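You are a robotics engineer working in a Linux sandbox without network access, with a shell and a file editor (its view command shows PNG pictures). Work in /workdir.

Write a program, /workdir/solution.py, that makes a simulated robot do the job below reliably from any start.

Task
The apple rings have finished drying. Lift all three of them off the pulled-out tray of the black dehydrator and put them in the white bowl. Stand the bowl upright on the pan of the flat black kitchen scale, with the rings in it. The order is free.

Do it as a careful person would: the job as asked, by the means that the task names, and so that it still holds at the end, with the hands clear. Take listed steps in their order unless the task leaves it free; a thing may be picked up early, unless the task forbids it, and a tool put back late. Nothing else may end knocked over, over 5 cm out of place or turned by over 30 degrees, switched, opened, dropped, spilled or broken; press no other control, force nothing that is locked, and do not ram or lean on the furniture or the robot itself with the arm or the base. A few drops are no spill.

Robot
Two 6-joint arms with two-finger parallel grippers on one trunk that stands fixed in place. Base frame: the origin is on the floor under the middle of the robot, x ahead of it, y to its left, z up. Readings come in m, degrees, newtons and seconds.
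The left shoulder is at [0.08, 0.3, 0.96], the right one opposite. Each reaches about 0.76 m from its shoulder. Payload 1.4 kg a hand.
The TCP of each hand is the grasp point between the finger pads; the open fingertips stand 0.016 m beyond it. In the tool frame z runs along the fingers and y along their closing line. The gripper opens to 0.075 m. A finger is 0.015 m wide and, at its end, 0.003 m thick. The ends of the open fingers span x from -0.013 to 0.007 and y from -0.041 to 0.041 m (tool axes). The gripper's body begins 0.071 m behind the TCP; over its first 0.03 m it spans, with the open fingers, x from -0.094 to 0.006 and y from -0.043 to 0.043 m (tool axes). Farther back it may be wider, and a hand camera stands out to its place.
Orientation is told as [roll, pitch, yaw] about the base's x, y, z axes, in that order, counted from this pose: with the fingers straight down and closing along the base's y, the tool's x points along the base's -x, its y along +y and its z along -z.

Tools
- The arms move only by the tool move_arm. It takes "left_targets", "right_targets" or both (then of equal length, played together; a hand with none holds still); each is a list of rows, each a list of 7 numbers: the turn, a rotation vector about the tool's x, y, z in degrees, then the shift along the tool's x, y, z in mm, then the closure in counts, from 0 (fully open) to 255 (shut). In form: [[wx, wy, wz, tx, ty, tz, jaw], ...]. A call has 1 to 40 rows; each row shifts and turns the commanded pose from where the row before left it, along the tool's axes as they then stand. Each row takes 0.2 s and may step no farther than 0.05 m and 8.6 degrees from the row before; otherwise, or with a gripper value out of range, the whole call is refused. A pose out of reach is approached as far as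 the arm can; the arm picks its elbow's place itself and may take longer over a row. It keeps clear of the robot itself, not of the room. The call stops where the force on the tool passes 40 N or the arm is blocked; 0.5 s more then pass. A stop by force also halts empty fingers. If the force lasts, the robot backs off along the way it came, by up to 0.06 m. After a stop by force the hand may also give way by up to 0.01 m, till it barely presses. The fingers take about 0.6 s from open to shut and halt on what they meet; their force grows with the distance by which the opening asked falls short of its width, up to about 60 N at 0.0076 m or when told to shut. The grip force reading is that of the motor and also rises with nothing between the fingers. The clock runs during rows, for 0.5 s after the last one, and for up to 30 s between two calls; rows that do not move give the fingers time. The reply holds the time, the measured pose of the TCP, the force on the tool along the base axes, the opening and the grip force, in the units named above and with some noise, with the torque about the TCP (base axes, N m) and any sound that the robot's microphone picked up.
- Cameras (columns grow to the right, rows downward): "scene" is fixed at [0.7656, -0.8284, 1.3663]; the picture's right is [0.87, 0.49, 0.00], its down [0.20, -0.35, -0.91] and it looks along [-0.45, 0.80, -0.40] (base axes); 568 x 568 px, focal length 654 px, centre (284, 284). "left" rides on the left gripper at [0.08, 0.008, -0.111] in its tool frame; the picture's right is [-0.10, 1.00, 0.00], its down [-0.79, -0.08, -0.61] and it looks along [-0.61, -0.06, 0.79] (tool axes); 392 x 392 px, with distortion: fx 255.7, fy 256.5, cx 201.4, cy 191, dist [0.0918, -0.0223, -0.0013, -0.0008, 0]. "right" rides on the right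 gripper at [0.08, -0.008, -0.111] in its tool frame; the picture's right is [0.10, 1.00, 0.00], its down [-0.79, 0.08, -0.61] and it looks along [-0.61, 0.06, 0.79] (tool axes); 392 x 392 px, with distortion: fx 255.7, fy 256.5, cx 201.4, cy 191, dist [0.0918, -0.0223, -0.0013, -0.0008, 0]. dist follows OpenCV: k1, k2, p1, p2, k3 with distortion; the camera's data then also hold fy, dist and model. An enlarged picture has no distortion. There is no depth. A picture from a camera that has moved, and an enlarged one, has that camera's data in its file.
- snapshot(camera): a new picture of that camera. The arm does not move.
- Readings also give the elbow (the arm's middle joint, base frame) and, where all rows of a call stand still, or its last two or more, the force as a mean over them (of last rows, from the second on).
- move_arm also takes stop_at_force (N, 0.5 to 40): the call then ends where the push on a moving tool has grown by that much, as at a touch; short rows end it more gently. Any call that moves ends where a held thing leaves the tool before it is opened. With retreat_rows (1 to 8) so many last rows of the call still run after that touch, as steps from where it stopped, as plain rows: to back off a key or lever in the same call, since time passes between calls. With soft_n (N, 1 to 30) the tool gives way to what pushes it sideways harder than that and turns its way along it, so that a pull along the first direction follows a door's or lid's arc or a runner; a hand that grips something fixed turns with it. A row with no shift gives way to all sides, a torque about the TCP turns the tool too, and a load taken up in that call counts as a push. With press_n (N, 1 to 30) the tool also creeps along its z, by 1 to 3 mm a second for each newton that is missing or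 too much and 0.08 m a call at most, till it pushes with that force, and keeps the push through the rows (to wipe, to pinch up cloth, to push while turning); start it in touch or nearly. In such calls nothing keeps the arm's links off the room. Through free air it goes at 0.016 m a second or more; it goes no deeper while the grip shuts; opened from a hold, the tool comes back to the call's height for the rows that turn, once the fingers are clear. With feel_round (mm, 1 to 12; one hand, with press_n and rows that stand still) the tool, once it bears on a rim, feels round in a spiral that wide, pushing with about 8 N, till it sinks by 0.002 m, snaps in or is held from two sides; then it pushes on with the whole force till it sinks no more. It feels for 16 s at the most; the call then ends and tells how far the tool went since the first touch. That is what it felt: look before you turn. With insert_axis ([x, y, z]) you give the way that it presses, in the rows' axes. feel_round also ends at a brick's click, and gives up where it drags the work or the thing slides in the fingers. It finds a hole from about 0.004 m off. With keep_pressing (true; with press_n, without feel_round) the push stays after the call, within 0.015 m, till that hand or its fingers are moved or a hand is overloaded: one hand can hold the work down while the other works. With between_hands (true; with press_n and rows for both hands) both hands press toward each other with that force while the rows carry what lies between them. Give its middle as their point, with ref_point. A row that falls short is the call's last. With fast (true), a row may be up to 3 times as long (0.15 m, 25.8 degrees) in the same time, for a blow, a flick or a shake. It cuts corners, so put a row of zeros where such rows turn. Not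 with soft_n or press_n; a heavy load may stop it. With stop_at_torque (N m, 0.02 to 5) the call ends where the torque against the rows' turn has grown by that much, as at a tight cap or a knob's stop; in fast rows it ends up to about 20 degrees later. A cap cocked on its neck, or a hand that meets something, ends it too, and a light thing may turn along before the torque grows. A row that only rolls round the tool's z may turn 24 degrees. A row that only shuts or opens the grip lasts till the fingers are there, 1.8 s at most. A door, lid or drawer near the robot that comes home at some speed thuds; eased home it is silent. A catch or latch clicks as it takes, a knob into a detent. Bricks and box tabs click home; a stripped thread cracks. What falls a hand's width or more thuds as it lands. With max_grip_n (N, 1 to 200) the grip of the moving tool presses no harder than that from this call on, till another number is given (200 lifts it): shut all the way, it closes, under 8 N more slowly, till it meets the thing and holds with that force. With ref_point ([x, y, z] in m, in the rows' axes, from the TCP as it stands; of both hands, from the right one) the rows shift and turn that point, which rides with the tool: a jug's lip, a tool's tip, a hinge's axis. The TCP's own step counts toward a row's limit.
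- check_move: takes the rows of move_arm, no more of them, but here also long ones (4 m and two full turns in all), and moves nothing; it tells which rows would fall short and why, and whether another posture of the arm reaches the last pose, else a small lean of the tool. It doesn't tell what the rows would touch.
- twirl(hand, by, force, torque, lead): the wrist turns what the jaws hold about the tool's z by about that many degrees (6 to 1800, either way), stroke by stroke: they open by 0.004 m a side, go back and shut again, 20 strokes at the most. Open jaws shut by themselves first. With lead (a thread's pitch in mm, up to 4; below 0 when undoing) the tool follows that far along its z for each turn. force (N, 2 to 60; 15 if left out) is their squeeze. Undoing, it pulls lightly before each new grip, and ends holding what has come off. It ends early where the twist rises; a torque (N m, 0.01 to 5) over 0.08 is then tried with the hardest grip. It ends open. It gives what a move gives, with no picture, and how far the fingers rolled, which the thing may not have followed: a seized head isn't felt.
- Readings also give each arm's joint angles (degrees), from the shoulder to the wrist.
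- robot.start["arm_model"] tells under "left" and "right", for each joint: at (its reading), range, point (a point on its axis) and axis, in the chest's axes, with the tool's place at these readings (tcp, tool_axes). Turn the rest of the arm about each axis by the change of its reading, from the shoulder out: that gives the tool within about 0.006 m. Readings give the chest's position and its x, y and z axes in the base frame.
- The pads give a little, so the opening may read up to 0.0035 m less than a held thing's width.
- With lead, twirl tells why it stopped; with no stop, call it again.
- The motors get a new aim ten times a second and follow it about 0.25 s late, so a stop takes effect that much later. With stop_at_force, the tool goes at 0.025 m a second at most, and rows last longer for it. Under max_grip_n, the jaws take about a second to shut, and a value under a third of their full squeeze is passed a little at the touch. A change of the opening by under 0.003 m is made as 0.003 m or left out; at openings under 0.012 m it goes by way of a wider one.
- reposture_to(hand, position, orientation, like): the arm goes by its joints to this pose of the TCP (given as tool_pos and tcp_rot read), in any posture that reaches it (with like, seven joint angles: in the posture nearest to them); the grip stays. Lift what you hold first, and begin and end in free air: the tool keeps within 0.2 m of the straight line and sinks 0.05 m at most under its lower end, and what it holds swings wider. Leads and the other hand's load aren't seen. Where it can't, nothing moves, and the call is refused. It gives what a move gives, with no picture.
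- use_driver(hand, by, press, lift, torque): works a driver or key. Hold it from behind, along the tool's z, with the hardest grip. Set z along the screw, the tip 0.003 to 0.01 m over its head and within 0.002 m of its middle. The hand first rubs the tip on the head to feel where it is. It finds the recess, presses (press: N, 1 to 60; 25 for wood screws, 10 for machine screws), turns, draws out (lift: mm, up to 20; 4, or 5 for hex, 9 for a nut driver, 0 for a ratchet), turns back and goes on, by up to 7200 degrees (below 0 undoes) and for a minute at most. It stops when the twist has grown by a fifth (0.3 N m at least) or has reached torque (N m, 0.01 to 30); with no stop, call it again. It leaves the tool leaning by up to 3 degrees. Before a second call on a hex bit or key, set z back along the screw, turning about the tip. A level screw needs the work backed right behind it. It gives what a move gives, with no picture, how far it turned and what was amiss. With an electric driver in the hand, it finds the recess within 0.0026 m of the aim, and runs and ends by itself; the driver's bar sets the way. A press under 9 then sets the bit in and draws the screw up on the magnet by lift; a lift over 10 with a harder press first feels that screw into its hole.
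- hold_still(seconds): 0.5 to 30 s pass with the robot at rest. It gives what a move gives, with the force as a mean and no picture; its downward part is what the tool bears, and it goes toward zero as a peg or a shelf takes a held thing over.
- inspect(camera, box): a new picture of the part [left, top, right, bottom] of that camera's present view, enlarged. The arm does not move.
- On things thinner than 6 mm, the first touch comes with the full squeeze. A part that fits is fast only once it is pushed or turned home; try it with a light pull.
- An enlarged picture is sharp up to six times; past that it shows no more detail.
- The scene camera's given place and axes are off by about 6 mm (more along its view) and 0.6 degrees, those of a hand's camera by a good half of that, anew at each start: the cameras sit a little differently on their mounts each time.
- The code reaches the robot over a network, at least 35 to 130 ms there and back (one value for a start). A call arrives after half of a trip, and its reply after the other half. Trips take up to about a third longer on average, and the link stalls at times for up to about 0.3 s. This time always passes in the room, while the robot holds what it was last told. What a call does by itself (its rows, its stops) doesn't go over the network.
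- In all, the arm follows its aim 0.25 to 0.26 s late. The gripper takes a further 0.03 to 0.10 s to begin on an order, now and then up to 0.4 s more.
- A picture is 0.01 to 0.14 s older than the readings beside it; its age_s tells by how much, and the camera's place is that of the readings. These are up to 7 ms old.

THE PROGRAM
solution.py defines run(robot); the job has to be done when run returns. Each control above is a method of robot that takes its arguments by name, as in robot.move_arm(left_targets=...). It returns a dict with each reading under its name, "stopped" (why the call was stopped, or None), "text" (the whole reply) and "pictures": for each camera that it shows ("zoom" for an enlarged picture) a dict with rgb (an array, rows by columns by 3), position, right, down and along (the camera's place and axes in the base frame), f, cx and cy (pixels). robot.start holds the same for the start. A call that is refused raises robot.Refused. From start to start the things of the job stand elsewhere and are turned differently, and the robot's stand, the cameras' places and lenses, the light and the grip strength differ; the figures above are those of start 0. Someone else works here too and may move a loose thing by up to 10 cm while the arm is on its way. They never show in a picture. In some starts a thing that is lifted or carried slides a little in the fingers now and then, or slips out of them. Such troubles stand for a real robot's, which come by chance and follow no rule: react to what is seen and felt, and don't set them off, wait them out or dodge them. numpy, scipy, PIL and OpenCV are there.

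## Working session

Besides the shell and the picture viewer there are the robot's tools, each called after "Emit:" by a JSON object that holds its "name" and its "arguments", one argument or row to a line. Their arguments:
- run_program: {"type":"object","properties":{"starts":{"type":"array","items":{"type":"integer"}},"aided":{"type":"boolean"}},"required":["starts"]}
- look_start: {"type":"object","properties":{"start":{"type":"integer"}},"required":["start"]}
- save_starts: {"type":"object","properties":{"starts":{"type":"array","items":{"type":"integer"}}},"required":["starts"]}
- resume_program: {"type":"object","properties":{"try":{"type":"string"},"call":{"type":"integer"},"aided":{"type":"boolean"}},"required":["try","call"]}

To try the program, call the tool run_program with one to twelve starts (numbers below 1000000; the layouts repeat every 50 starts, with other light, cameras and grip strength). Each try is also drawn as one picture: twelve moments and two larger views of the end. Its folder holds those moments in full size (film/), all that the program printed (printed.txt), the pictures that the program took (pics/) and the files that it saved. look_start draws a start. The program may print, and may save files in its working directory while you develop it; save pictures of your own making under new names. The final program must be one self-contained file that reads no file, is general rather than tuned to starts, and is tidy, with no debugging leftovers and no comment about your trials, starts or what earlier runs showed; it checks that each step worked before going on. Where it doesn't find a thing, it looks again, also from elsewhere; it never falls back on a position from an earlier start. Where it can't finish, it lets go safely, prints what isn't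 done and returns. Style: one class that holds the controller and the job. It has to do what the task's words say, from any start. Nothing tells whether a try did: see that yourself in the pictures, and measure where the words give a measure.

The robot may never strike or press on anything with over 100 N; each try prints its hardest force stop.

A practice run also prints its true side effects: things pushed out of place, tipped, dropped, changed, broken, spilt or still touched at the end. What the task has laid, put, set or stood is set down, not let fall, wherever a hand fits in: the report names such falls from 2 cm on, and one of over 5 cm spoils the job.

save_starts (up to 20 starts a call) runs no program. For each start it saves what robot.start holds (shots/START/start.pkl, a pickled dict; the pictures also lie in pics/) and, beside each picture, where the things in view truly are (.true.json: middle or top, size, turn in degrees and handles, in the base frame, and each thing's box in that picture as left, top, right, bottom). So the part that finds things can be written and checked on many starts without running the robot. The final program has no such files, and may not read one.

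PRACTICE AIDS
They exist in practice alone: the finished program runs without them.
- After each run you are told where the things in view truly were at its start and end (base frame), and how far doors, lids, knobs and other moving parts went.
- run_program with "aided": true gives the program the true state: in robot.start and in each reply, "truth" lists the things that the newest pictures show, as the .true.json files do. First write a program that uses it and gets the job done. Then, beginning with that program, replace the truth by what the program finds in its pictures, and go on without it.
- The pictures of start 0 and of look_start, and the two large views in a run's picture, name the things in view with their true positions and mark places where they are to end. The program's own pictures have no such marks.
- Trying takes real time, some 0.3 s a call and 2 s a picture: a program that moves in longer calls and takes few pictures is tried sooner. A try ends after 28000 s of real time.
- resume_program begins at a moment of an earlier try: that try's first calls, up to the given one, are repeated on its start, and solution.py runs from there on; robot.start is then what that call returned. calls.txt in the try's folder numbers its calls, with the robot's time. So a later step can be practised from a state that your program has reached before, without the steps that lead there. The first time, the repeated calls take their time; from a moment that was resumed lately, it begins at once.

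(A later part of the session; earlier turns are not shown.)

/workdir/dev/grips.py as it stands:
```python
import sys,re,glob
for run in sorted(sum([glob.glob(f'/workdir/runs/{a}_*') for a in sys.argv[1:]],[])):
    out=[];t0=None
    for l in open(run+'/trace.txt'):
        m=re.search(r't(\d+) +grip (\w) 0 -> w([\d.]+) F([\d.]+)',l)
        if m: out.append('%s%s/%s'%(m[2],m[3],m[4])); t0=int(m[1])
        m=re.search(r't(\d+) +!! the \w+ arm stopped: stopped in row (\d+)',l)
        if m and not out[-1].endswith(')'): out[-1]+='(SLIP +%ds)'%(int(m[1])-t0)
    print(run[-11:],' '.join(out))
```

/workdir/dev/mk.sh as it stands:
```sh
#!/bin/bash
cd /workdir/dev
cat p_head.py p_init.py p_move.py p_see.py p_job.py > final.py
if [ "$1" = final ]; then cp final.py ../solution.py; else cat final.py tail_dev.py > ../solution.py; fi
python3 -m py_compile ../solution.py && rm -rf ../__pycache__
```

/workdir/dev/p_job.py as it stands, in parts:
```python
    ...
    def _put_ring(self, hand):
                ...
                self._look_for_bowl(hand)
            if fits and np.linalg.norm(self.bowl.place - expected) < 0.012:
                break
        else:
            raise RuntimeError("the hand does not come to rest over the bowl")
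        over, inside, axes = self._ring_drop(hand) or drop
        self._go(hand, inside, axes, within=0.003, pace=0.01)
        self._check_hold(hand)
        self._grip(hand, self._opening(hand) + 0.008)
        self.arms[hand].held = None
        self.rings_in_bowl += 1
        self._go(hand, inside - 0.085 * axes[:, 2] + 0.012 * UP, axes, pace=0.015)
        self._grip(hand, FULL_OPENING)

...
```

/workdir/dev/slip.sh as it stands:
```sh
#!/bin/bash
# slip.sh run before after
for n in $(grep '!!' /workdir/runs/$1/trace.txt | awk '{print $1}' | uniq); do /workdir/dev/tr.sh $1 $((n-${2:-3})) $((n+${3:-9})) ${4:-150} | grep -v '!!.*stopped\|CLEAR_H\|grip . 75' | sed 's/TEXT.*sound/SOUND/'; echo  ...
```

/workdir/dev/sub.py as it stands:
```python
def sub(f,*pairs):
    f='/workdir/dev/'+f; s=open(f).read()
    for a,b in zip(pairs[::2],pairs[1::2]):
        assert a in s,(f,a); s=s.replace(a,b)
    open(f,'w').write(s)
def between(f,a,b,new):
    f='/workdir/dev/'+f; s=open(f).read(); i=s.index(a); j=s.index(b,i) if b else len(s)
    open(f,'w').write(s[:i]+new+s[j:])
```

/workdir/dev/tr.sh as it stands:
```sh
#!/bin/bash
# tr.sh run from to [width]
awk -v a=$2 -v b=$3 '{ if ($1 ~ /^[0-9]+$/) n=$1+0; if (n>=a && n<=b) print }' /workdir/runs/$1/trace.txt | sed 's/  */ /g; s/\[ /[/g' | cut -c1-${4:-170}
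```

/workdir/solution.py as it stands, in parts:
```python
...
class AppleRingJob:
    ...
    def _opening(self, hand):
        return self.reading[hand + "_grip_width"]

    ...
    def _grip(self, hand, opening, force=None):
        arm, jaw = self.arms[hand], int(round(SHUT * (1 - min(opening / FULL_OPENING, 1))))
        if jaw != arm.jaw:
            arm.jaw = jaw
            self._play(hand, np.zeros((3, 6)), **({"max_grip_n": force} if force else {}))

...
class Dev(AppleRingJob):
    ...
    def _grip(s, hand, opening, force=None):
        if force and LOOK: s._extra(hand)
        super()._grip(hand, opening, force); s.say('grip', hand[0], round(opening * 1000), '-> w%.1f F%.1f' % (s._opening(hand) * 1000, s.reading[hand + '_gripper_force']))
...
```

```bash
cd /workdir && n=$(grep '!!' runs/019_start103/trace.txt | head -1 | cut -d' ' -f1); dev/tr.sh 019_start103 $n $((n+62)) 165 | grep -v "TEXT\|grip . 75\|FIND . bowl ('true"; echo ======; n=$(grep '!!' runs/019_start84/trace.txt | head -1 | cut -d' ' -f1); dev/tr.sh 019_start84 $n $((n+30)) 165 | grep -v "TEXT\|grip . 75\|FIND . bowl ('true"
```

```text
57 t73 go l [462.5 -82. 1012.5] tilt36 n1 err [23.4 45.7 3.6] 5.7deg trail [0. 0. 0.] w32.8
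57 t73 !! the left arm stopped: stopped in row 5 (left hand): the held thing left the tool; the commanded pose is now the measured one
57 t73 _CLEAR_HANDS
58 t75 grip l 58 -> w58.0 F0.2
59 t75 go l [486.1 -35.9 1035. ] tilt38 n1 err [-0.6 0.4 5.7] 0.9deg trail [0.4 -0.8 -5.9] w58.0
61 t79 go l [299.8 300.2 1055. ] tilt15 n1 err [4.5 -0.9 -4.3] 0.6deg trail [-3.6 -0.2 0.2] w74.8
61 t79 _PICK_RING left
62 t81 go l [479.4 299.1 1062.6] tilt25 n1 err [-5.2 -0.1 2. ] 0.3deg trail [1.6 -0.1 -1.8] w74.8
63 t81 FIND l ring [536.6 304. 929. ] s0.97 tilt[-0.4 0.9] e[-3.4 4. -5. ]; ('true', [0.505, -0.019, 0.926], 25)
64 t85 go l [529.2 308.4 1035. ] tilt38 n1 err [2.2 -1.1 -1.4] 0.5deg trail [-0.6 1. -0.4] w74.8
66 t87 go l [529.2 308.4 989.5] tilt38 n2 err [-0.3 0.1 -0.5] 0.2deg trail [-0.3 1. 5.3] w74.8
67 t87 FIND l ring [541.3 301.5 930.6] s0.97 tilt[0.4 -0.8] e[1.3 1.5 -3.4]; ('true', [0.505, -0.019, 0.926], 25)
69 t89 go l [535.4 303. 963.6] tilt38 n2 err [-0.4 -0.5 -2.7] 0.2deg trail [0.6 -1. -5.6] w74.8
70 t89 FIND l ring [542. 297.5 929.7] s0.97 tilt[0.6 -0.3] e[2. -2.5 -4.3]; ('true', [0.505, -0.019, 0.926], 25)
72 t91 go l [536. 299.6 940.7] tilt38 n2 err [0.5 0.2 1. ] 0.5deg trail [-0.4 -2.1 -8.3] w74.8
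74 t94 grip l 0 -> w56.0 F15.0
77 t96 go l [536. 299.6 968.7] tilt38 n3 err [0.7 -1. -2.5] 0.4deg trail [1.3 0.1 9.8] w56.0
77 t96 _PUT_RING left
79 t100 go l [536.7 68. 977.5] tilt40 n2 err [0.3 0. -0.7] 0.3deg trail [0.7 -1.4 -1.5] w56.0
80 t101 go l [537. 68. 1017.5] tilt40 n1 err [0.7 0.1 0.7] 0.1deg trail [0. -1.5 -2.2] w56.0
81 t103 go l [462.5 -82. 1012.5] tilt36 n1 err [1.5 -0.3 2. ] 0.5deg trail [-1.4 -1.2 -4.1] w56.0
82 t103 FIND l bowl [479.9 -97.7 909.6] s0.68 tilt[0.8 -2.3] e[-1.1 2.3 -0.4];
83 t106 go l [481.9 -102.3 952.2] tilt38 n1 err [-1.9 1.3 0.3] 0.7deg trail [0.4 -2.5 -4.4] w56.0
84 t108 grip l 64 -> w64.0 F0.1
86 t111 go l [444. -66.2 1031.2] tilt38 n2 err [-1.1 0.8 -2.5] 0.4deg trail [-1.4 0.1 9.5] w64.0
87 t112 _LOOK_FOR_RINGS
88 t112 FIND s ring ('true', [0.505, -0.019, 0.926], 25) ('true', [0.485, -0.103, 0.927], 0) ('true', [0.479, -0.099, 0.921], 0)
89 t118 go l [463. 105.1 1055.1] tilt25 n1 err [-0.1 -0.7 5.4] 0.9deg trail [-0.8 1.4 3. ] w75.2
90 t118 FIND l ring ('true', [0.505, -0.019, 0.926], 25) ('true', [0.485, -0.103, 0.927], 0) ('true', [0.479, -0.099, 0.921], 0)
91 t124 go l [507.6 293.8 1055.1] tilt25 n1 err [-1.8 0.3 5. ] 0.6deg trail [1. 1.2 -2. ] w75.2
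92 t124 FIND l ring ('true', [0.505, -0.019, 0.926], 25) ('true', [0.485, -0.103, 0.927], 0) ('true', [0.479, -0.099, 0.921], 0)
93 t131 go l [354.7 -36.9 1055.1] tilt25 n1 err [1.4 2.9 0.7] 0.6deg trail [-0.3 -1.7 -2.6] w75.2
94 t131 FIND l ring ('true', [0.505, -0.019, 0.926], 25) ('true', [0.485, -0.103, 0.927], 0) ('true', [0.479, -0.099, 0.921], 0)
95 t138 go l [482.8 447.4 1055.1] tilt25 n1 err [-0.5 -3.4 0.3] 0.9deg trail [0.2 1.6 -2.9] w75.2
96 t138 FIND l ring ('true', [0.505, -0.019, 0.926], 25) ('true', [0.485, -0.103, 0.927], 0) ('true', [0.479, -0.099, 0.921], 0)
97 t144 go l [374.6 146.3 1062.3] tilt15 n1 err [1.2 3.2 -1.3] 0.5deg trail [-1. -1.5 -1.6] w75.2
98 t144 FIND l ring ('true', [0.505, -0.019, 0.926], 25) ('true', [0.485, -0.103, 0.927], 0) ('true', [0.479, -0.099, 0.921], 0)
99 t151 go l [410.2 293.8 1062.3] tilt15 n1 err [-2.2 -1.5 -0.2] 0.3deg trail [1.1 -0. -1.4] w75.2
100 t151 FIND l ring ('true', [0.505, -0.019, 0.926], 25) ('true', [0.485, -0.103, 0.927], 0) ('true', [0.479, -0.099, 0.921], 0)
101 t158 go l [289.5 35.6 1062.3] tilt15 n1 err [0.9 0.7 -1. ] 0.6deg trail [0.2 -0.7 -0.4] w75.2
102 t158 FIND l ring ('true', [0.505, -0.019, 0.926], 25) ('true', [0.485, -0.103, 0.927], 0) ('true', [0.479, -0.099, 0.921], 0)
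103 t164 go l [391.2 414. 1062.3] tilt15 n1 err [-0.6 -2.4 0.3] 0.8deg trail [0.8 1.7 -0.7] w75.2
104 t164 FIND l ring ('true', [0.505, -0.019, 0.926], 25) ('true', [0.485, -0.103, 0.927], 0) ('true', [0.479, -0.099, 0.921], 0)
105 t169 go l [299.8 300.2 1055. ] tilt15 n1 err [1.7 3.3 -0.5] 0.8deg trail [-0.9 -1.6 -0.2] w75.2
106 t169 FIND s ring ('true', [0.505, -0.019, 0.926], 25) ('true', [0.485, -0.103, 0.927], 0) ('true', [0.479, -0.099, 0.921], 0)
107 t175 go r [506.3 -290.3 1058.6] tilt25 n1 err [-1.5 1. 2.6] 0.2deg trail [0.2 -3. -1.8] w75.2
108 t175 FIND r ring ('true', [0.505, -0.019, 0.926], 25) ('true', [0.485, -0.103, 0.927], 0)
109 t182 go r [351.5 38.4 1058.6] tilt25 n1 err [3.8 -2.4 -0.7] 0.3deg trail [-3.6 -0.7 -1. ] w75.2
110 t182 FIND r ring ('true', [0.505, -0.019, 0.926], 25) ('true', [0.485, -0.103, 0.927], 0)
111 t190 go r [482.6 -443.6 1058.6] tilt25 n1 err [-3.1 0.5 -0.4] 0.9deg trail [-0.5 -1.2 -0.6] w75.2
112 t190 FIND r ring ('true', [0.505, -0.019, 0.926], 25) ('true', [0.485, -0.103, 0.927], 0)
113 t197 go r [372.7 -143.4 1066. ] tilt15 n1 err [0.4 -0.3 0.7] 0.8deg trail [-0.9 -0.9 -1.4] w75.2
114 t197 FIND r ring [483.6 -95. 932.6] s0.83 tilt[2.4 1. ] e[-1.4 8. 2.6]; ('true', [0.505, -0.019, 0.926], 25)
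114 t197 FIND r bowl [487.2 -89. 916.9] s0.86 tilt[-1.9 -1.1] e[6.2 11. 6.9];
115 t199 go r [397.7 -290.3 1062.8] tilt20 n1 err [0.8 2. -3.1] 0.5deg trail [-1.7 -2.9 1.7] w75.2
116 t199 FIND r ring ('true', [0.505, -0.019, 0.926], 25) ('true', [0.485, -0.103, 0.927], 0) ('true', [0.479, -0.099, 0.921], 0)
117 t206 go r [278.9 -42.3 1062.8] tilt20 n1 err [-0.8 -2.2 1.4] 0.5deg trail [-0.9 -0.8 0.3] w75.2
118 t206 FIND r ring [472.1 -88.8 960.9] s0.71 tilt[9.3 7.8] e[-12.9 14.2 30.9]; ('true', [0.505, -0.019, 0.926], 25)
118 t206 FIND r bowl [496.4 -76.4 915.1] s0.71 tilt[-0.7 -3.6] e[15.4 23.6 5.1];
119 t212 go r [380.6 -406.5 1062.8] tilt20 n1 err [-0.7 1.8 -0.1] 0.5deg trail [-0.2 -2.5 0.4] w75.2
======
77 t98 go l [492.8 -94.8 1023.1] tilt40 n1 err [17.4 52.7 4.7] 5.4deg trail [0. 0. 0.] w29.4
77 t98 !! the left arm stopped: stopped in row 5 (left hand): the held thing left the tool; the commanded pose is now the measured one
77 t98 _CLEAR_HANDS
78 t100 grip l 54 -> w54.5 F0.0
80 t104 go l [300. 300.1 1055. ] tilt15 n1 err [3. 0.2 1.3] 0.4deg trail [-2.3 0.6 -0.9] w74.9
80 t104 _LOOK_FOR_RINGS
81 t104 FIND s ring [602.3 -42.1 924.4] s0.98 tilt[0.7 0.9] e[1.3 -10.1 8.4];
82 t107 go l [522.4 -1.3 1039.3] tilt40 n1 err [-2.3 2. 3. ] 0.7deg trail [-0. -1.4 -3.9] w74.9
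83 t107 FIND l ring [599.8 -37.4 921.9] s0.77 tilt[-1.1 -1.7] e[-1.2 -5.4 5.9];
83 t107 _WEIGH_BOWL
84 t112 go l [300. 300.1 1055. ] tilt15 n1 err [2.6 -3.1 -3.6] 0.6deg trail [-2.6 1.7 -0.3] w74.9
85 t112 FIND s scale [534.5 -284.6 936.2] s0.92 tilt[1.7 1.8] e[4.5 -4.6 8.2];
86 t118 go r [418.8 -283. 1084.4] tilt20 n1 err [-0.7 -0.3 1.9] 0.4deg trail [0.3 0.8 -2.3] w74.9
87 t118 FIND r scale [532.9 -282.3 923.3] s0.75 tilt[1.5 0.1] e[2.9 -2.3 -4.7];
88 t123 go r [450.9 -133. 1091.3] tilt30 n1 err [-0.9 -1.1 -0.5] 0.7deg trail [1.2 1.9 -1.8] w74.9
89 t123 FIND r bowl [522.5 -103.2 912.7] s0.90 tilt[-1.1 -0.7] e[6.5 0.8 2.7];
89 t123 _CARRY_BOWL
90 t126 grip r 45 -> w44.9 F0.1
91 t129 go r [442.8 -137.6 1035. ] tilt20 n1 err [2.2 1.3 -4.5] 0.5deg trail [-1.3 0.8 2.6] w44.9
92 t130 go r [442.8 -137.6 1019.9] tilt20 n1 err [-0.7 0.2 -0.3] 0.6deg trail [-0.6 0.5 2.9] w44.9
93 t130 FIND r bowl [517.4 -105.9 910.4] s0.85 tilt[0.7 0.6] e[1.4 -1.9 0.4];
96 t133 go r [453.6 -132.5 967.7] tilt20 n3 err [-0.4 -0.5 -2.4] 0.6deg trail [1. 1.4 0.7] w44.9
97 t135 grip r 0 -> w11.6 F58.3
98 t135 HELD s0.69 foot [-0. 54.6 71.8] tilt [-2.2 -5.5] ([0.519, -0.11, 0.946], 4)
101 t139 go r [451.6 -129.1 1000.1] tilt16 n3 err [0.7 0.1 -3.5] 0.5deg trail [12.1 9.2 21.3] w11.6
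102 t139 HELD s0.70 foot [-0.9 53.8 71.6] tilt [0.8 0.9] ([0.517, -0.106, 0.972], 2)
104 t143 go r [484. -280.5 999.4] tilt16 n2 err [-1. 2.4 3.7] 1.0deg trail [15.3 1. 13.6] w11.6
105 t143 HELD s0.59 foot [1.3 53. 68.9] tilt [0.5 -2.1] ([0.552, -0.278, 0.981], 1)
105 t143 FIND r scale [534.2 -278.5 933. ] s0.71 tilt[0.6 -2.7] e[4.2 1.5 5. ];
105 t143 beneath [553. -282.2 933.7]
```

```bash
cd /workdir/dev && python3 - <<'EOF'
from sub import sub
sub('p_job.py',"self._grip(hand, self._opening(hand) + 0.008)","self._grip(hand, self._opening(hand) + 0.01)")
EOF
./mk.sh; grep -n "GRIP_N = " ../solution.py
```

```text
42:RING_GRIP_N = 18
43:BOWL_GRIP_N = 60
```

Emit:
{"name": "run_program", "arguments": {
  "starts": [202,204,205,206,207,208,209,211,214,215,216,217],
  "aided": true
}}

```text
start 202: the program ran to its end; ended at 245 s after 169 calls; force stops 0; side effects: none; picture: runs/020_start202/film.png
truly, at the start (base frame, m): apple ring middle [0.54, 0.195, 0.931], turned -90.0 degrees; apple ring middle [0.54, 0.3, 0.931], turned -90.0 degrees; apple ring middle [0.525, 0.11, 0.931], turned -90.0 degrees; used dish middle [0.528, -0.101, 0.944], turned 176.0 degrees; kitchen scale pan top [0.548, -0.28, 0.928], turned -90.0 degrees; kitchen scale tare button middle [0.444, -0.335, 0.929], slid to -0.0 (shut 0.0, open 0.002); kitchen scale middle [0.53, -0.28, 0.919], turned -90.0 degrees; top left unit drawer middle [0.608, 0.43, 0.781], slid to 0.0 (shut 0.0, open 0.475); bottom drying tray middle [0.657, 0.2, 0.931], turned -180.0 degrees; second left unit drawer middle [0.608, 0.43, 0.637], slid to -0.0 (shut 0.0, open 0.475); right middle cupboard door middle [0.409, -0.495, 0.511], turned to 0.0 degrees (shut 0.0, open 108.0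)
truly, at the end (base frame, m): apple ring middle [0.555, -0.293, 0.945], turned -149.0 degrees; apple ring middle [0.555, -0.303, 0.951], turned -144.0 degrees; apple ring middle [0.555, -0.292, 0.939], turned -145.0 degrees; used dish middle [0.554, -0.291, 0.962], turned 150.0 degrees; kitchen scale tare button middle [0.444, -0.335, 0.929], slid to -0.0 (shut 0.0, open 0.002); kitchen scale middle [0.53, -0.28, 0.919], turned -90.0 degrees; bottom drying tray middle [0.657, 0.2, 0.931], turned -180.0 degrees; dehydrator door middle [0.697, 0.2, 1.243], turned to 192.0 degrees (shut 0.0, open 192.0)
truly, parts that move: kitchen scale tare button slides from 0 (shut) to 2 (open) mm: -0 at the start, -0 to -0 on the way, -0 at the end; top left unit drawer slides from 0 (shut) to 475 (open) mm: 0 at the start, 0 to 0 on the way, 0 at the end; second left unit drawer slides from 0 (shut) to 475 (open) mm: -0 at the start, -0 to -0 on the way, -0 at the end; right middle cupboard door turns from 0 (shut) to 108 (open) degrees: 0 at the start, 0 to 0 on the way, 0 at the end; dehydrator door turns from 0 (shut) to 192 (open) degrees: 192 at the start, 192 to 192 on the way, 192 at the end; left middle cupboard door turns from 0 (shut) to 108 (open) degrees: 0 at the start, 0 to 0 on the way, 0 at the end
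calls 169 pics 44 t 242.1 cal [True, True]

start 204: the program ran to its end; ended at 223 s after 157 calls; force stops 0; side effects: none; picture: runs/020_start204/film.png
truly, at the start (base frame, m): apple ring middle [0.54, 0.145, 0.931], turned -90.0 degrees; apple ring middle [0.54, 0.25, 0.931], turned -90.0 degrees; apple ring middle [0.525, 0.06, 0.931], turned -90.0 degrees; used dish middle [0.523, -0.147, 0.944], turned 7.0 degrees; kitchen scale pan top [0.548, -0.33, 0.928], turned -90.0 degrees; kitchen scale tare button middle [0.444, -0.385, 0.929], slid to -0.0 (shut 0.0, open 0.002); kitchen scale middle [0.53, -0.33, 0.919], turned -90.0 degrees; top left unit drawer middle [0.608, 0.38, 0.781], slid to 0.0 (shut 0.0, open 0.475); bottom drying tray middle [0.657, 0.15, 0.931], turned -180.0 degrees; second left unit drawer middle [0.608, 0.38, 0.637], slid to -0.0 (shut 0.0, open 0.475); cutting board middle [0.68, 0.525, 0.917], turned -87.0 degrees; left middle cupboard door middle [0.409, -0.095, 0.511], turned to 0.0 degrees (shut 0.0, open 108.0)
truly, at the end (base frame, m): apple ring middle [0.557, -0.338, 0.945], turned -152.0 degrees; used dish top [0.559, -0.334, 0.936], turned -27.0 degrees; apple ring middle [0.554, -0.345, 0.951], turned -150.0 degrees; apple ring middle [0.561, -0.336, 0.939], turned -153.0 degrees; used dish middle [0.559, -0.334, 0.962], turned -27.0 degrees; kitchen scale pan top [0.548, -0.33, 0.928], turned -90.0 degrees; kitchen scale tare button middle [0.444, -0.385, 0.929], slid to -0.0 (shut 0.0, open 0.002); kitchen scale middle [0.53, -0.33, 0.919], turned -90.0 degrees; bottom drying tray middle [0.657, 0.15, 0.931], turned -180.0 degrees
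truly, parts that move: kitchen scale tare button slides from 0 (shut) to 2 (open) mm: -0 at the start, -0 to -0 on the way, -0 at the end; top left unit drawer slides from 0 (shut) to 475 (open) mm: 0 at the start, 0 to 0 on the way, 0 at the end; second left unit drawer slides from 0 (shut) to 475 (open) mm: -0 at the start, -0 to -0 on the way, -0 at the end; left middle cupboard door turns from 0 (shut) to 108 (open) degrees: 0 at the start, 0 to 0 on the way, 0 at the end; dehydrator door turns from 0 (shut) to 192 (open) degrees: 192 at the start, 192 to 192 on the way, 192 at the end
calls 157 pics 44 t 219.2 cal [True, True]

start 205: the program ran to its end; ended at 219 s after 159 calls; force stops 0; side effects: none; picture: runs/020_start205/film.png
truly, at the start (base frame, m): apple ring middle [0.54, 0.195, 0.931], turned -90.0 degrees; apple ring middle [0.54, 0.3, 0.931], turned -90.0 degrees; apple ring middle [0.525, 0.11, 0.931], turned -90.0 degrees; used dish middle [0.526, -0.106, 0.944], turned 2.0 degrees; kitchen scale pan top [0.548, -0.28, 0.928], turned -90.0 degrees; kitchen scale tare button middle [0.444, -0.335, 0.929], slid to -0.0 (shut 0.0, open 0.002); kitchen scale middle [0.53, -0.28, 0.919], turned -90.0 degrees; top left unit drawer middle [0.608, 0.43, 0.781], slid to 0.0 (shut 0.0, open 0.475); bottom drying tray middle [0.657, 0.2, 0.931], turned -180.0 degrees; second left unit drawer middle [0.608, 0.43, 0.637], slid to -0.0 (shut 0.0, open 0.475); right middle cupboard door middle [0.409, -0.495, 0.511], turned to 0.0 degrees (shut 0.0, open 108.0)
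truly, at the end (base frame, m): apple ring middle [0.56, -0.287, 0.945], turned -150.0 degrees; used dish top [0.557, -0.282, 0.936], turned -29.0 degrees; apple ring middle [0.558, -0.29, 0.951], turned -151.0 degrees; apple ring middle [0.558, -0.283, 0.939], turned -148.0 degrees; used dish middle [0.557, -0.282, 0.962], turned -29.0 degrees; kitchen scale pan top [0.548, -0.28, 0.928], turned -90.0 degrees; kitchen scale tare button middle [0.444, -0.335, 0.929], slid to -0.0 (shut 0.0, open 0.002); kitchen scale middle [0.53, -0.28, 0.919], turned -90.0 degrees; bottom drying tray middle [0.657, 0.2, 0.931], turned -180.0 degrees; dehydrator door middle [0.697, 0.2, 1.243], turned to 192.0 degrees (shut 0.0, open 192.0)
truly, parts that move: kitchen scale tare button slides from 0 (shut) to 2 (open) mm: -0 at the start, -0 to -0 on the way, -0 at the end; top left unit drawer slides from 0 (shut) to 475 (open) mm: 0 at the start, 0 to 0 on the way, 0 at the end; second left unit drawer slides from 0 (shut) to 475 (open) mm: -0 at the start, -0 to -0 on the way, -0 at the end; right middle cupboard door turns from 0 (shut) to 108 (open) degrees: 0 at the start, 0 to 0 on the way, 0 at the end; dehydrator door turns from 0 (shut) to 192 (open) degrees: 192 at the start, 192 to 192 on the way, 192 at the end; left middle cupboard door turns from 0 (shut) to 108 (open) degrees: 0 at the start, 0 to 0 on the way, 0 at the end
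calls 159 pics 43 t 218.3 cal [True, True]

start 206: the program ran to its end; ended at 231 s after 163 calls; force stops 0; side effects: none; picture: runs/020_start206/film.png
truly, at the start (base frame, m): apple ring middle [0.54, 0.195, 0.931], turned -90.0 degrees; used dish top [0.506, -0.098, 0.918], turned -86.0 degrees; apple ring middle [0.54, 0.3, 0.931], turned -90.0 degrees; apple ring middle [0.525, 0.11, 0.931], turned -90.0 degrees; used dish middle [0.506, -0.098, 0.944], turned -86.0 degrees; kitchen scale pan top [0.548, -0.28, 0.928], turned -90.0 degrees; kitchen scale tare button middle [0.444, -0.335, 0.929], slid to -0.0 (shut 0.0, open 0.002); kitchen scale middle [0.53, -0.28, 0.919], turned -90.0 degrees; top left unit drawer middle [0.608, 0.43, 0.781], slid to 0.0 (shut 0.0, open 0.475); bottom drying tray middle [0.657, 0.2, 0.931], turned -180.0 degrees; second left unit drawer middle [0.608, 0.43, 0.637], slid to -0.0 (shut 0.0, open 0.475); right middle cupboard door middle [0.409, -0.495, 0.511], turned to 0.0 degrees (shut 0.0, open 108.0)
truly, at the end (base frame, m): apple ring middle [0.543, -0.284, 0.945], turned -147.0 degrees; used dish top [0.538, -0.284, 0.936], turned -120.0 degrees; apple ring middle [0.549, -0.29, 0.951], turned -149.0 degrees; apple ring middle [0.539, -0.284, 0.939], turned -152.0 degrees; used dish middle [0.538, -0.284, 0.962], turned -120.0 degrees; kitchen scale pan top [0.548, -0.28, 0.928], turned -90.0 degrees; kitchen scale tare button middle [0.444, -0.335, 0.929], slid to -0.0 (shut 0.0, open 0.002); kitchen scale middle [0.53, -0.28, 0.919], turned -90.0 degrees; bottom drying tray middle [0.657, 0.2, 0.931], turned -180.0 degrees; dehydrator door middle [0.697, 0.2, 1.243], turned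 to 192.0 degrees (shut 0.0, open 192.0)
truly, parts that move: kitchen scale tare button slides from 0 (shut) to 2 (open) mm: -0 at the start, -0 to -0 on the way, -0 at the end; top left unit drawer slides from 0 (shut) to 475 (open) mm: 0 at the start, 0 to 0 on the way, 0 at the end; second left unit drawer slides from 0 (shut) to 475 (open) mm: -0 at the start, -0 to -0 on the way, -0 at the end; right middle cupboard door turns from 0 (shut) to 108 (open) degrees: 0 at the start, 0 to 0 on the way, 0 at the end; dehydrator door turns from 0 (shut) to 192 (open) degrees: 192 at the start, 192 to 192 on the way, 192 at the end
Trying again, as the scale is not to be seen beneath the bowl.
calls 163 pics 41 t 229.7 cal [True, True]

start 207: the program ran to its end; ended at 283 s after 180 calls; force stops 0; side effects: none; picture: runs/020_start207/film.png
truly, at the start (base frame, m): apple ring middle [0.54, 0.145, 0.931], turned -90.0 degrees; used dish top [0.479, -0.144, 0.918], turned -173.0 degrees; apple ring middle [0.54, 0.25, 0.931], turned -90.0 degrees; apple ring middle [0.525, 0.06, 0.931], turned -90.0 degrees; used dish middle [0.479, -0.144, 0.944], turned -173.0 degrees; kitchen scale pan top [0.548, -0.33, 0.928], turned -90.0 degrees; kitchen scale tare button middle [0.444, -0.385, 0.929], slid to -0.0 (shut 0.0, open 0.002); kitchen scale middle [0.53, -0.33, 0.919], turned -90.0 degrees; top left unit drawer middle [0.608, 0.38, 0.781], slid to 0.0 (shut 0.0, open 0.475); bottom drying tray middle [0.657, 0.15, 0.931], turned -180.0 degrees; second left unit drawer middle [0.608, 0.38, 0.637], slid to -0.0 (shut 0.0, open 0.475); left middle cupboard door middle [0.409, -0.095, 0.511], turned to 0.0 degrees (shut 0.0, open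 108.0); cutting board middle [0.68, 0.525, 0.917], turned -87.0 degrees
truly, at the end (base frame, m): apple ring middle [0.556, -0.333, 0.945], turned -149.0 degrees; apple ring middle [0.555, -0.341, 0.951], turned -152.0 degrees; apple ring middle [0.559, -0.33, 0.939], turned -158.0 degrees; used dish middle [0.558, -0.329, 0.962], turned 151.0 degrees; kitchen scale tare button middle [0.444, -0.385, 0.929], slid to -0.0 (shut 0.0, open 0.002); kitchen scale middle [0.53, -0.33, 0.919], turned -90.0 degrees; bottom drying tray middle [0.657, 0.15, 0.931], turned -180.0 degrees
truly, parts that move: kitchen scale tare button slides from 0 (shut) to 2 (open) mm: -0 at the start, -0 to -0 on the way, -0 at the end; top left unit drawer slides from 0 (shut) to 475 (open) mm: 0 at the start, 0 to 0 on the way, 0 at the end; second left unit drawer slides from 0 (shut) to 475 (open) mm: -0 at the start, -0 to -0 on the way, -0 at the end; left middle cupboard door turns from 0 (shut) to 108 (open) degrees: 0 at the start, 0 to 0 on the way, 0 at the end; dehydrator door turns from 0 (shut) to 192 (open) degrees: 192 at the start, 192 to 192 on the way, 192 at the end
Trying again, as the scale is not to be seen beneath the bowl.
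calls 180 pics 50 t 279.0 cal [True, True]

start 208: the program ran to its end; ended at 175 s after 127 calls; force stops 0; side effects: none; picture: runs/020_start208/film.png
truly, at the start (base frame, m): apple ring middle [0.49, 0.145, 0.931], turned -90.0 degrees; apple ring middle [0.49, 0.25, 0.931], turned -90.0 degrees; apple ring middle [0.475, 0.06, 0.931], turned -90.0 degrees; used dish middle [0.43, -0.152, 0.944], turned 177.0 degrees; kitchen scale pan top [0.498, -0.33, 0.928], turned -90.0 degrees; kitchen scale tare button middle [0.394, -0.385, 0.929], slid to -0.0 (shut 0.0, open 0.002); kitchen scale middle [0.48, -0.33, 0.919], turned -90.0 degrees; bottom drying tray middle [0.607, 0.15, 0.931], turned -180.0 degrees; top left unit drawer middle [0.558, 0.38, 0.781], slid to 0.0 (shut 0.0, open 0.475); cutting board middle [0.63, 0.525, 0.917], turned -87.0 degrees; dehydrator door middle [0.647, 0.15, 1.243], turned to 192.0 degrees (shut 0.0, open 192.0)
truly, at the end (base frame, m): apple ring middle [0.502, -0.334, 0.945], turned -158.0 degrees; apple ring middle [0.501, -0.342, 0.951], turned -158.0 degrees; apple ring middle [0.506, -0.331, 0.939], turned -146.0 degrees; used dish middle [0.505, -0.329, 0.962], turned 147.0 degrees; kitchen scale tare button middle [0.394, -0.385, 0.929], slid to -0.0 (shut 0.0, open 0.002); kitchen scale middle [0.48, -0.33, 0.919], turned -90.0 degrees; bottom drying tray middle [0.607, 0.15, 0.931], turned -180.0 degrees; dehydrator door middle [0.647, 0.15, 1.243], turned to 192.0 degrees (shut 0.0, open 192.0); cutting board middle [0.63, 0.525, 0.917], turned -87.0 degrees
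truly, parts that move: kitchen scale tare button slides from 0 (shut) to 2 (open) mm: -0 at the start, -0 to -0 on the way, -0 at the end; top left unit drawer slides from 0 (shut) to 475 (open) mm: 0 at the start, 0 to 0 on the way, 0 at the end; dehydrator door turns from 0 (shut) to 192 (open) degrees: 192 at the start, 192 to 192 on the way, 192 at the end; left middle cupboard door turns from 0 (shut) to 108 (open) degrees: 0 at the start, 0 to 0 on the way, 0 at the end
calls 127 pics 33 t 171.1 cal [True, True]

start 209: the program ran to its end; ended at 246 s after 161 calls; force stops 0; side effects: none; picture: runs/020_start209/film.png
truly, at the start (base frame, m): apple ring middle [0.59, 0.195, 0.931], turned -90.0 degrees; apple ring middle [0.59, 0.3, 0.931], turned -90.0 degrees; apple ring middle [0.575, 0.11, 0.931], turned -90.0 degrees; used dish middle [0.552, -0.1, 0.944], turned -175.0 degrees; kitchen scale pan top [0.598, -0.28, 0.928], turned -90.0 degrees; kitchen scale tare button middle [0.494, -0.335, 0.929], slid to -0.0 (shut 0.0, open 0.002); kitchen scale middle [0.58, -0.28, 0.919], turned -90.0 degrees; top left unit drawer middle [0.658, 0.43, 0.781], slid to 0.0 (shut 0.0, open 0.475); bottom drying tray middle [0.707, 0.2, 0.931], turned -180.0 degrees; right middle cupboard door middle [0.459, -0.495, 0.511], turned to 0.0 degrees (shut 0.0, open 108.0)
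truly, at the end (base frame, m): apple ring middle [0.61, -0.285, 0.945], turned -133.0 degrees; used dish top [0.608, -0.279, 0.936], turned 156.0 degrees; apple ring middle [0.612, -0.292, 0.951], turned -131.0 degrees; apple ring middle [0.61, -0.28, 0.939], turned -131.0 degrees; used dish middle [0.608, -0.279, 0.962], turned 156.0 degrees; kitchen scale tare button middle [0.494, -0.335, 0.929], slid to -0.0 (shut 0.0, open 0.002); kitchen scale middle [0.58, -0.28, 0.919], turned -90.0 degrees; bottom drying tray middle [0.707, 0.2, 0.931], turned -180.0 degrees
truly, parts that move: kitchen scale tare button slides from 0 (shut) to 2 (open) mm: -0 at the start, -0 to -0 on the way, -0 at the end; top left unit drawer slides from 0 (shut) to 475 (open) mm: 0 at the start, 0 to 0 on the way, 0 at the end; right middle cupboard door turns from 0 (shut) to 108 (open) degrees: 0 at the start, 0 to 0 on the way, 0 at the end; dehydrator door turns from 0 (shut) to 192 (open) degrees: 192 at the start, 192 to 192 on the way, 192 at the end; left middle cupboard door turns from 0 (shut) to 108 (open) degrees: 0 at the start, 0 to 0 on the way, 0 at the end; second left unit drawer slides from 0 (shut) to 475 (open) mm: -0 at the start, -0 to -0 on the way, -0 at the end
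calls 161 pics 43 t 241.4 cal [True, True]

start 211: the program ran to its end; ended at 220 s after 153 calls; force stops 0; side effects: none; picture: runs/020_start211/film.png
truly, at the start (base frame, m): apple ring middle [0.49, 0.145, 0.931], turned -90.0 degrees; apple ring middle [0.49, 0.25, 0.931], turned -90.0 degrees; apple ring middle [0.475, 0.06, 0.931], turned -90.0 degrees; used dish middle [0.504, -0.153, 0.944], turned -2.0 degrees; kitchen scale pan top [0.498, -0.33, 0.928], turned -90.0 degrees; kitchen scale tare button middle [0.394, -0.385, 0.929], slid to -0.0 (shut 0.0, open 0.002); kitchen scale middle [0.48, -0.33, 0.919], turned -90.0 degrees; bottom drying tray middle [0.607, 0.15, 0.931], turned -180.0 degrees; top left unit drawer middle [0.558, 0.38, 0.781], slid to 0.0 (shut 0.0, open 0.475); cutting board middle [0.63, 0.525, 0.917], turned -87.0 degrees; dehydrator door middle [0.647, 0.15, 1.243], turned to 192.0 degrees (shut 0.0, open 192.0)
truly, at the end (base frame, m): apple ring middle [0.506, -0.334, 0.945], turned -161.0 degrees; used dish top [0.507, -0.329, 0.936], turned -37.0 degrees; apple ring middle [0.504, -0.337, 0.951], turned -161.0 degrees; apple ring middle [0.507, -0.33, 0.939], turned -159.0 degrees; used dish middle [0.507, -0.329, 0.962], turned -37.0 degrees; kitchen scale tare button middle [0.394, -0.385, 0.929], slid to -0.0 (shut 0.0, open 0.002); kitchen scale middle [0.48, -0.33, 0.919], turned -90.0 degrees; bottom drying tray middle [0.607, 0.15, 0.931], turned -180.0 degrees; dehydrator door middle [0.647, 0.15, 1.243], turned to 192.0 degrees (shut 0.0, open 192.0); cutting board middle [0.63, 0.525, 0.917], turned -87.0 degrees
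truly, parts that move: kitchen scale tare button slides from 0 (shut) to 2 (open) mm: -0 at the start, -0 to -0 on the way, -0 at the end; top left unit drawer slides from 0 (shut) to 475 (open) mm: 0 at the start, 0 to 0 on the way, 0 at the end; dehydrator door turns from 0 (shut) to 192 (open) degrees: 192 at the start, 192 to 192 on the way, 192 at the end; left middle cupboard door turns from 0 (shut) to 108 (open) degrees: 0 at the start, 0 to 0 on the way, 0 at the end; second left unit drawer slides from 0 (shut) to 475 (open) mm: -0 at the start, -0 to -0 on the way, -0 at the end
calls 153 pics 41 t 216.1 cal [True, True]

start 214: the program ran to its end; ended at 467 s after 268 calls; force stops 0; side effects: apple ring was dropped, not set down; apple ring was let fall 6 cm into its place; picture: runs/020_start214/film.png
truly, at the start (base frame, m): apple ring middle [0.54, 0.145, 0.931], turned -90.0 degrees; apple ring middle [0.54, 0.25, 0.931], turned -90.0 degrees; apple ring middle [0.525, 0.06, 0.931], turned -90.0 degrees; used dish middle [0.52, -0.153, 0.944], turned -88.0 degrees; kitchen scale pan top [0.548, -0.33, 0.928], turned -90.0 degrees; kitchen scale tare button middle [0.444, -0.385, 0.929], slid to -0.0 (shut 0.0, open 0.002); kitchen scale middle [0.53, -0.33, 0.919], turned -90.0 degrees; top left unit drawer middle [0.608, 0.38, 0.781], slid to 0.0 (shut 0.0, open 0.475); bottom drying tray middle [0.657, 0.15, 0.931], turned -180.0 degrees; second left unit drawer middle [0.608, 0.38, 0.637], slid to -0.0 (shut 0.0, open 0.475); cutting board middle [0.68, 0.525, 0.917], turned -87.0 degrees; left middle cupboard door middle [0.409, -0.095, 0.511], turned to 0.0 degrees (shut 0.0, open 108.0)
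truly, at the end (base frame, m): apple ring middle [0.566, -0.342, 0.951], turned -5.0 degrees; used dish top [0.557, -0.335, 0.936], turned -119.0 degrees; apple ring middle [0.555, -0.34, 0.945], turned -152.0 degrees; used dish middle [0.557, -0.335, 0.962], turned -119.0 degrees; kitchen scale pan top [0.548, -0.33, 0.928], turned -90.0 degrees; kitchen scale tare button middle [0.444, -0.385, 0.929], slid to -0.0 (shut 0.0, open 0.002); kitchen scale middle [0.53, -0.33, 0.919], turned -90.0 degrees; bottom drying tray middle [0.657, 0.15, 0.931], turned -180.0 degrees; top left unit drawer middle [0.608, 0.38, 0.781], slid to 0.0 (shut 0.0, open 0.475)
truly, parts that move: kitchen scale tare button slides from 0 (shut) to 2 (open) mm: -0 at the start, -0 to -0 on the way, -0 at the end; top left unit drawer slides from 0 (shut) to 475 (open) mm: 0 at the start, 0 to 0 on the way, 0 at the end; second left unit drawer slides from 0 (shut) to 475 (open) mm: -0 at the start, -0 to -0 on the way, -0 at the end; left middle cupboard door turns from 0 (shut) to 108 (open) degrees: 0 at the start, 0 to 0 on the way, 0 at the end; dehydrator door turns from 0 (shut) to 192 (open) degrees: 192 at the start, 192 to 192 on the way, 192 at the end
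Trying again, as the left arm stopped: stopped in row 6 (left hand): the held thing left the tool; the commanded pose is now the measured one.
Trying again, as the left arm stopped: stopped in row 6 (left hand): the held thing left the tool; the commanded pose is now the measured one.
Not sure: no ring lies about, but only 2 were seen to go into the bowl.
calls 268 pics 81 t 467.3 cal [True, True]

start 215: the program ran to its end; ended at 201 s after 132 calls; force stops 0; side effects: none; picture: runs/020_start215/film.png
truly, at the start (base frame, m): apple ring middle [0.49, 0.245, 0.931], turned -90.0 degrees; apple ring middle [0.49, 0.35, 0.931], turned -90.0 degrees; apple ring middle [0.475, 0.16, 0.931], turned -90.0 degrees; used dish middle [0.521, -0.047, 0.944], turned 89.0 degrees; kitchen scale tare button middle [0.394, -0.285, 0.929], slid to -0.0 (shut 0.0, open 0.002); bottom drying tray middle [0.607, 0.25, 0.931], turned -180.0 degrees; kitchen scale middle [0.48, -0.23, 0.919], turned -90.0 degrees; top left unit drawer middle [0.558, 0.48, 0.781], slid to 0.0 (shut 0.0, open 0.475); dehydrator door middle [0.647, 0.25, 1.243], turned to 192.0 degrees (shut 0.0, open 192.0)
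truly, at the end (base frame, m): apple ring middle [0.505, -0.24, 0.939], turned -130.0 degrees; used dish top [0.504, -0.239, 0.936], turned 63.0 degrees; apple ring middle [0.504, -0.251, 0.951], turned -132.0 degrees; apple ring middle [0.504, -0.244, 0.945], turned -131.0 degrees; used dish middle [0.504, -0.239, 0.962], turned 63.0 degrees; kitchen scale pan top [0.498, -0.23, 0.928], turned -90.0 degrees; kitchen scale tare button middle [0.394, -0.285, 0.929], slid to -0.0 (shut 0.0, open 0.002); kitchen scale middle [0.48, -0.23, 0.919], turned -90.0 degrees; bottom drying tray middle [0.607, 0.25, 0.931], turned -180.0 degrees; dehydrator door middle [0.647, 0.25, 1.243], turned to 192.0 degrees (shut 0.0, open 192.0)
truly, parts that move: kitchen scale tare button slides from 0 (shut) to 2 (open) mm: -0 at the start, -0 to -0 on the way, -0 at the end; top left unit drawer slides from 0 (shut) to 475 (open) mm: 0 at the start, 0 to 0 on the way, 0 at the end; dehydrator door turns from 0 (shut) to 192 (open) degrees: 192 at the start, 192 to 192 on the way, 192 at the end
calls 132 pics 37 t 197.8 cal [True, True]

start 216: the program ran to its end; ended at 171 s after 120 calls; force stops 0; side effects: none; picture: runs/020_start216/film.png
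truly, at the start (base frame, m): apple ring middle [0.54, 0.245, 0.931], turned -90.0 degrees; apple ring middle [0.54, 0.35, 0.931], turned -90.0 degrees; apple ring middle [0.525, 0.16, 0.931], turned -90.0 degrees; used dish middle [0.452, -0.04, 0.944], turned -175.0 degrees; kitchen scale pan top [0.548, -0.23, 0.928], turned -90.0 degrees; kitchen scale tare button middle [0.444, -0.285, 0.929], slid to -0.0 (shut 0.0, open 0.002); kitchen scale middle [0.53, -0.23, 0.919], turned -90.0 degrees; bottom drying tray middle [0.657, 0.25, 0.931], turned -180.0 degrees; top left unit drawer middle [0.608, 0.48, 0.781], slid to 0.0 (shut 0.0, open 0.475); right middle cupboard door middle [0.409, -0.445, 0.511], turned to 0.0 degrees (shut 0.0, open 108.0); second left unit drawer middle [0.608, 0.48, 0.637], slid to -0.0 (shut 0.0, open 0.475)
truly, at the end (base frame, m): apple ring middle [0.556, -0.238, 0.945], turned -144.0 degrees; used dish top [0.558, -0.232, 0.936], turned 157.0 degrees; apple ring middle [0.556, -0.239, 0.951], turned -144.0 degrees; apple ring middle [0.559, -0.234, 0.939], turned -140.0 degrees; used dish middle [0.558, -0.232, 0.962], turned 157.0 degrees; kitchen scale tare button middle [0.444, -0.285, 0.929], slid to -0.0 (shut 0.0, open 0.002); kitchen scale middle [0.53, -0.23, 0.919], turned -90.0 degrees; bottom drying tray middle [0.657, 0.25, 0.931], turned -180.0 degrees; dehydrator door middle [0.697, 0.25, 1.243], turned to 192.0 degrees (shut 0.0, open 192.0)
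truly, parts that move: kitchen scale tare button slides from 0 (shut) to 2 (open) mm: -0 at the start, -0 to -0 on the way, -0 at the end; top left unit drawer slides from 0 (shut) to 475 (open) mm: 0 at the start, 0 to 0 on the way, 0 at the end; right middle cupboard door turns from 0 (shut) to 108 (open) degrees: 0 at the start, 0 to 0 on the way, 0 at the end; second left unit drawer slides from 0 (shut) to 475 (open) mm: -0 at the start, -0 to -0 on the way, -0 at the end; dehydrator door turns from 0 (shut) to 192 (open) degrees: 192 at the start, 192 to 192 on the way, 192 at the end; left middle cupboard door turns from 0 (shut) to 108 (open) degrees: 0 at the start, 0 to 0 on the way, 0 at the end
calls 120 pics 33 t 167.6 cal [True, True]

start 217: the program ran to its end; ended at 296 s after 164 calls; force stops 0; side effects: none; picture: runs/020_start217/film.png
truly, at the start (base frame, m): apple ring middle [0.59, 0.245, 0.931], turned -90.0 degrees; apple ring middle [0.59, 0.35, 0.931], turned -90.0 degrees; apple ring middle [0.575, 0.16, 0.931], turned -90.0 degrees; used dish middle [0.487, -0.039, 0.944], turned 94.0 degrees; kitchen scale pan top [0.598, -0.23, 0.928], turned -90.0 degrees; kitchen scale tare button middle [0.494, -0.285, 0.929], slid to -0.0 (shut 0.0, open 0.002); kitchen scale middle [0.58, -0.23, 0.919], turned -90.0 degrees; bottom drying tray middle [0.707, 0.25, 0.931], turned -180.0 degrees; top left unit drawer middle [0.658, 0.48, 0.781], slid to 0.0 (shut 0.0, open 0.475); right middle cupboard door middle [0.459, -0.445, 0.511], turned to 0.0 degrees (shut 0.0, open 108.0)
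truly, at the end (base frame, m): apple ring middle [0.615, -0.235, 0.945], turned -136.0 degrees; used dish top [0.613, -0.229, 0.936], turned 66.0 degrees; apple ring middle [0.613, -0.237, 0.951], turned -140.0 degrees; used dish middle [0.613, -0.229, 0.962], turned 66.0 degrees; kitchen scale pan top [0.598, -0.23, 0.928], turned -90.0 degrees; kitchen scale tare button middle [0.494, -0.285, 0.929], slid to -0.0 (shut 0.0, open 0.002); kitchen scale middle [0.58, -0.23, 0.919], turned -90.0 degrees; bottom drying tray middle [0.707, 0.25, 0.931], turned -180.0 degrees
truly, parts that move: kitchen scale tare button slides from 0 (shut) to 2 (open) mm: -0 at the start, -0 to -0 on the way, -0 at the end; top left unit drawer slides from 0 (shut) to 475 (open) mm: 0 at the start, 0 to 0 on the way, 0 at the end; right middle cupboard door turns from 0 (shut) to 108 (open) degrees: 0 at the start, 0 to 0 on the way, 0 at the end; dehydrator door turns from 0 (shut) to 192 (open) degrees: 192 at the start, 192 to 192 on the way, 192 at the end; left middle cupboard door turns from 0 (shut) to 108 (open) degrees: 0 at the start, 0 to 0 on the way, 0 at the end; second left unit drawer slides from 0 (shut) to 475 (open) mm: -0 at the start, -0 to -0 on the way, -0 at the end
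Not sure: no ring lies about, but only 0 were seen to go into the bowl.
calls 164 pics 49 t 295.9 cal [True, True]
```

```bash
cd /workdir && python3 dev/grips.py 020; dev/slip.sh 020_start214 5 0 170 | grep -v TEXT; grep TEXT runs/020_start214/trace.txt | sed 's/.*time: \([0-9.]*\) | left_tool_pos: \(\[[^]]*\]\).*stopped/\1 \2 stopped/' | cut -c1-330; for r in 206 207; do echo == $r; dev/slip.sh 020_start$r 8 0 170 | grep -v TEXT; done; echo == 217; grep -n -B4 SHOWS runs/020_start217/trace.txt | cut -c1-200
```

```text
20_start202 l56.4/15.7 r9.9/56.5 l56.1/14.2 l55.8/15.3 r10.5/56.5
20_start204 r11.5/50.7 l56.3/15.1 l56.3/14.3 l56.4/14.4 r10.5/51.2
20_start205 l57.0/10.8 r11.1/60.0 l56.7/10.9 l56.4/14.4 r10.5/60.4
20_start206 l56.4/15.3 l56.4/15.6 l56.4/16.2 r11.2/56.8 r11.8/56.7
20_start207 l56.7/11.2 r11.2/59.4 l56.7/12.4 l56.7/12.9 r11.4/60.1 r11.2/60.2
20_start208 l56.8/14.9 l56.5/14.6 l56.8/15.3 r9.9/54.6
20_start209 r11.8/53.3 l56.3/15.3 l56.3/15.4 l56.3/14.9 r10.9/52.6
20_start211 r11.0/51.3 l56.6/14.2 l56.5/14.4 l56.6/15.3 r10.2/50.9
20_start214 r10.8/57.5 l56.3/15.5 l56.3/15.5(SLIP +9s) l56.5/17.0 l56.5/15.7(SLIP +5s) r10.0/57.0
20_start215 l55.9/17.2 l55.9/15.9 l55.9/16.5 r10.6/59.0
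20_start216 l56.2/14.5 l56.4/13.8 l56.4/14.2 r10.3/51.9
20_start217 l56.8/14.4 l56.3/15.6 l56.3/15.5 r12.1/53.8
83 t113 go l [533.3 145.3 977.6] tilt38 n2 err [-0.6 -1.1 -4.4] 0.7deg trail [2.5 -2.2 10.4] w56.3
83 t113 _PUT_RING left
85 t116 go l [532.7 43.2 985. ] tilt40 n2 err [0.6 0.3 -1.6] 0.5deg trail [0.9 -3.4 -1.3] w56.4
86 t117 go l [533.3 43.5 1025. ] tilt40 n1 err [-0.6 -0.6 1.2] 0.3deg trail [1.5 -2.8 -2.4] w56.4
87 t120 go l [445.1 -106.8 1020. ] tilt36 n1 err [17.9 25.2 2.6] 3.5deg trail [0. 0. 0.] w26.8
---
131 t175 go l [524. 6.2 954.8] tilt38 n3 err [-0.6 -0.1 0.8] 0.3deg trail [1. 2. -5.3] w75.0
133 t177 grip l 0 -> w56.5 F15.7
134 t178 go l [524. 6.2 982.8] tilt38 n1 err [0.2 0.1 0.3] 0.4deg trail [0.6 0.6 -3.1] w56.4
134 t178 _PUT_RING left
135 t179 go l [524.2 6.3 1025.1] tilt38 n1 err [-0.9 0.2 -0.9] 0.2deg trail [1.5 0.4 -2.2] w56.4
136 t182 go l [445.7 -106.1 1020.1] tilt36 n1 err [1.9 1.2 3.3] 0.6deg trail [0. 0. 0.] w44.7
---
120.0 [0.463, -0.0816, 1.0226] stopped in row 6 (left hand): the held thing left the tool; the commanded pose is no
181.8 [0.4476, -0.1049, 1.0234] stopped in row 6 (left hand): the held thing left the tool; the commanded pose is now th
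== 206
106 t144 grip r 0 -> w11.2 F56.8
107 t144 HELD s0.60 foot [-4.3 57.2 67.7] tilt [-6.1 -2.7] ([0.508, -0.104, 0.948], 7)
110 t148 go r [444.8 -127.6 995.7] tilt12 n3 err [1.9 0.3 -1.1] 0.3deg trail [12.4 6.8 20.1] w11.2
111 t148 HELD s0.61 foot [-4. 57.7 68.8] tilt [-0.5 -0. ] ([0.509, -0.098, 0.974], 1)
113 t152 go r [484.1 -285. 997.3] tilt12 n2 err [-1.3 2.1 0.7] 0.9deg trail [15.6 -0.9 14.5] w11.2
114 t152 HELD s0.50 foot [-2.7 59.5 67.5] tilt [-1. -1.5] ([0.55, -0.28, 0.978], 2)
114 t152 FIND r scale ('true', [0.53, -0.28, 0.919], 0)
114 t152 !! the scale is not to be seen beneath the bowl
114 t152 !! the scale is not to be seen beneath the bowl
---
== 207
131 t191 grip r 0 -> w11.4 F60.1
132 t191 HELD s0.77 foot [-1.9 52.9 71.8] tilt [-0.9 -3.9] ([0.469, -0.126, 0.946], 4)
135 t196 go r [397.8 -141.1 999.8] tilt17 n3 err [0.6 0.5 -3.9] 0.8deg trail [15.5 8.6 25.1] w11.4
136 t196 HELD s0.76 foot [-1.6 53.1 72. ] tilt [0.6 -0. ] ([0.467, -0.121, 0.972], 1)
138 t200 go r [483.3 -319.6 999.8] tilt17 n2 err [-0.1 1.3 -0.5] 0.8deg trail [16.5 -1.1 18.7] w11.4
139 t200 HELD s0.70 foot [-1.2 53.4 71.9] tilt [-0.3 -1.3] ([0.554, -0.329, 0.976], 1)
139 t200 FIND r scale ('true', [0.53, -0.33, 0.919], 0)
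139 t200 !! the scale is not to be seen beneath the bowl
139 t200 !! the scale is not to be seen beneath the bowl
---
== 217
114-125 t181   FIND r bowl [ 625.5 -227.6  933. ] s0.94 tilt[-4.3  0.3] e[12.5  1.4  5. ];
115-126 t183  go r [ 461.9 -240.9 1075.1] tilt25 n1 err [3.6 1.4 4.1] 1.1deg trail [-5.  -0.4 -0.7] w75.0
116-127 t183  FIND r scale [ 583.4 -225.5  922.5] s0.76 tilt[ 1.1 -0.4] e[ 3.4  4.5 -5.5];
117-127 t183  FIND r ring ('true', [0.615, -0.235, 0.945], 0) ('true', [0.613, -0.237, 0.951], 0) ('true', [0.615, -0.23, 0.939], 0)
118:127 t183  SHOWS False
```

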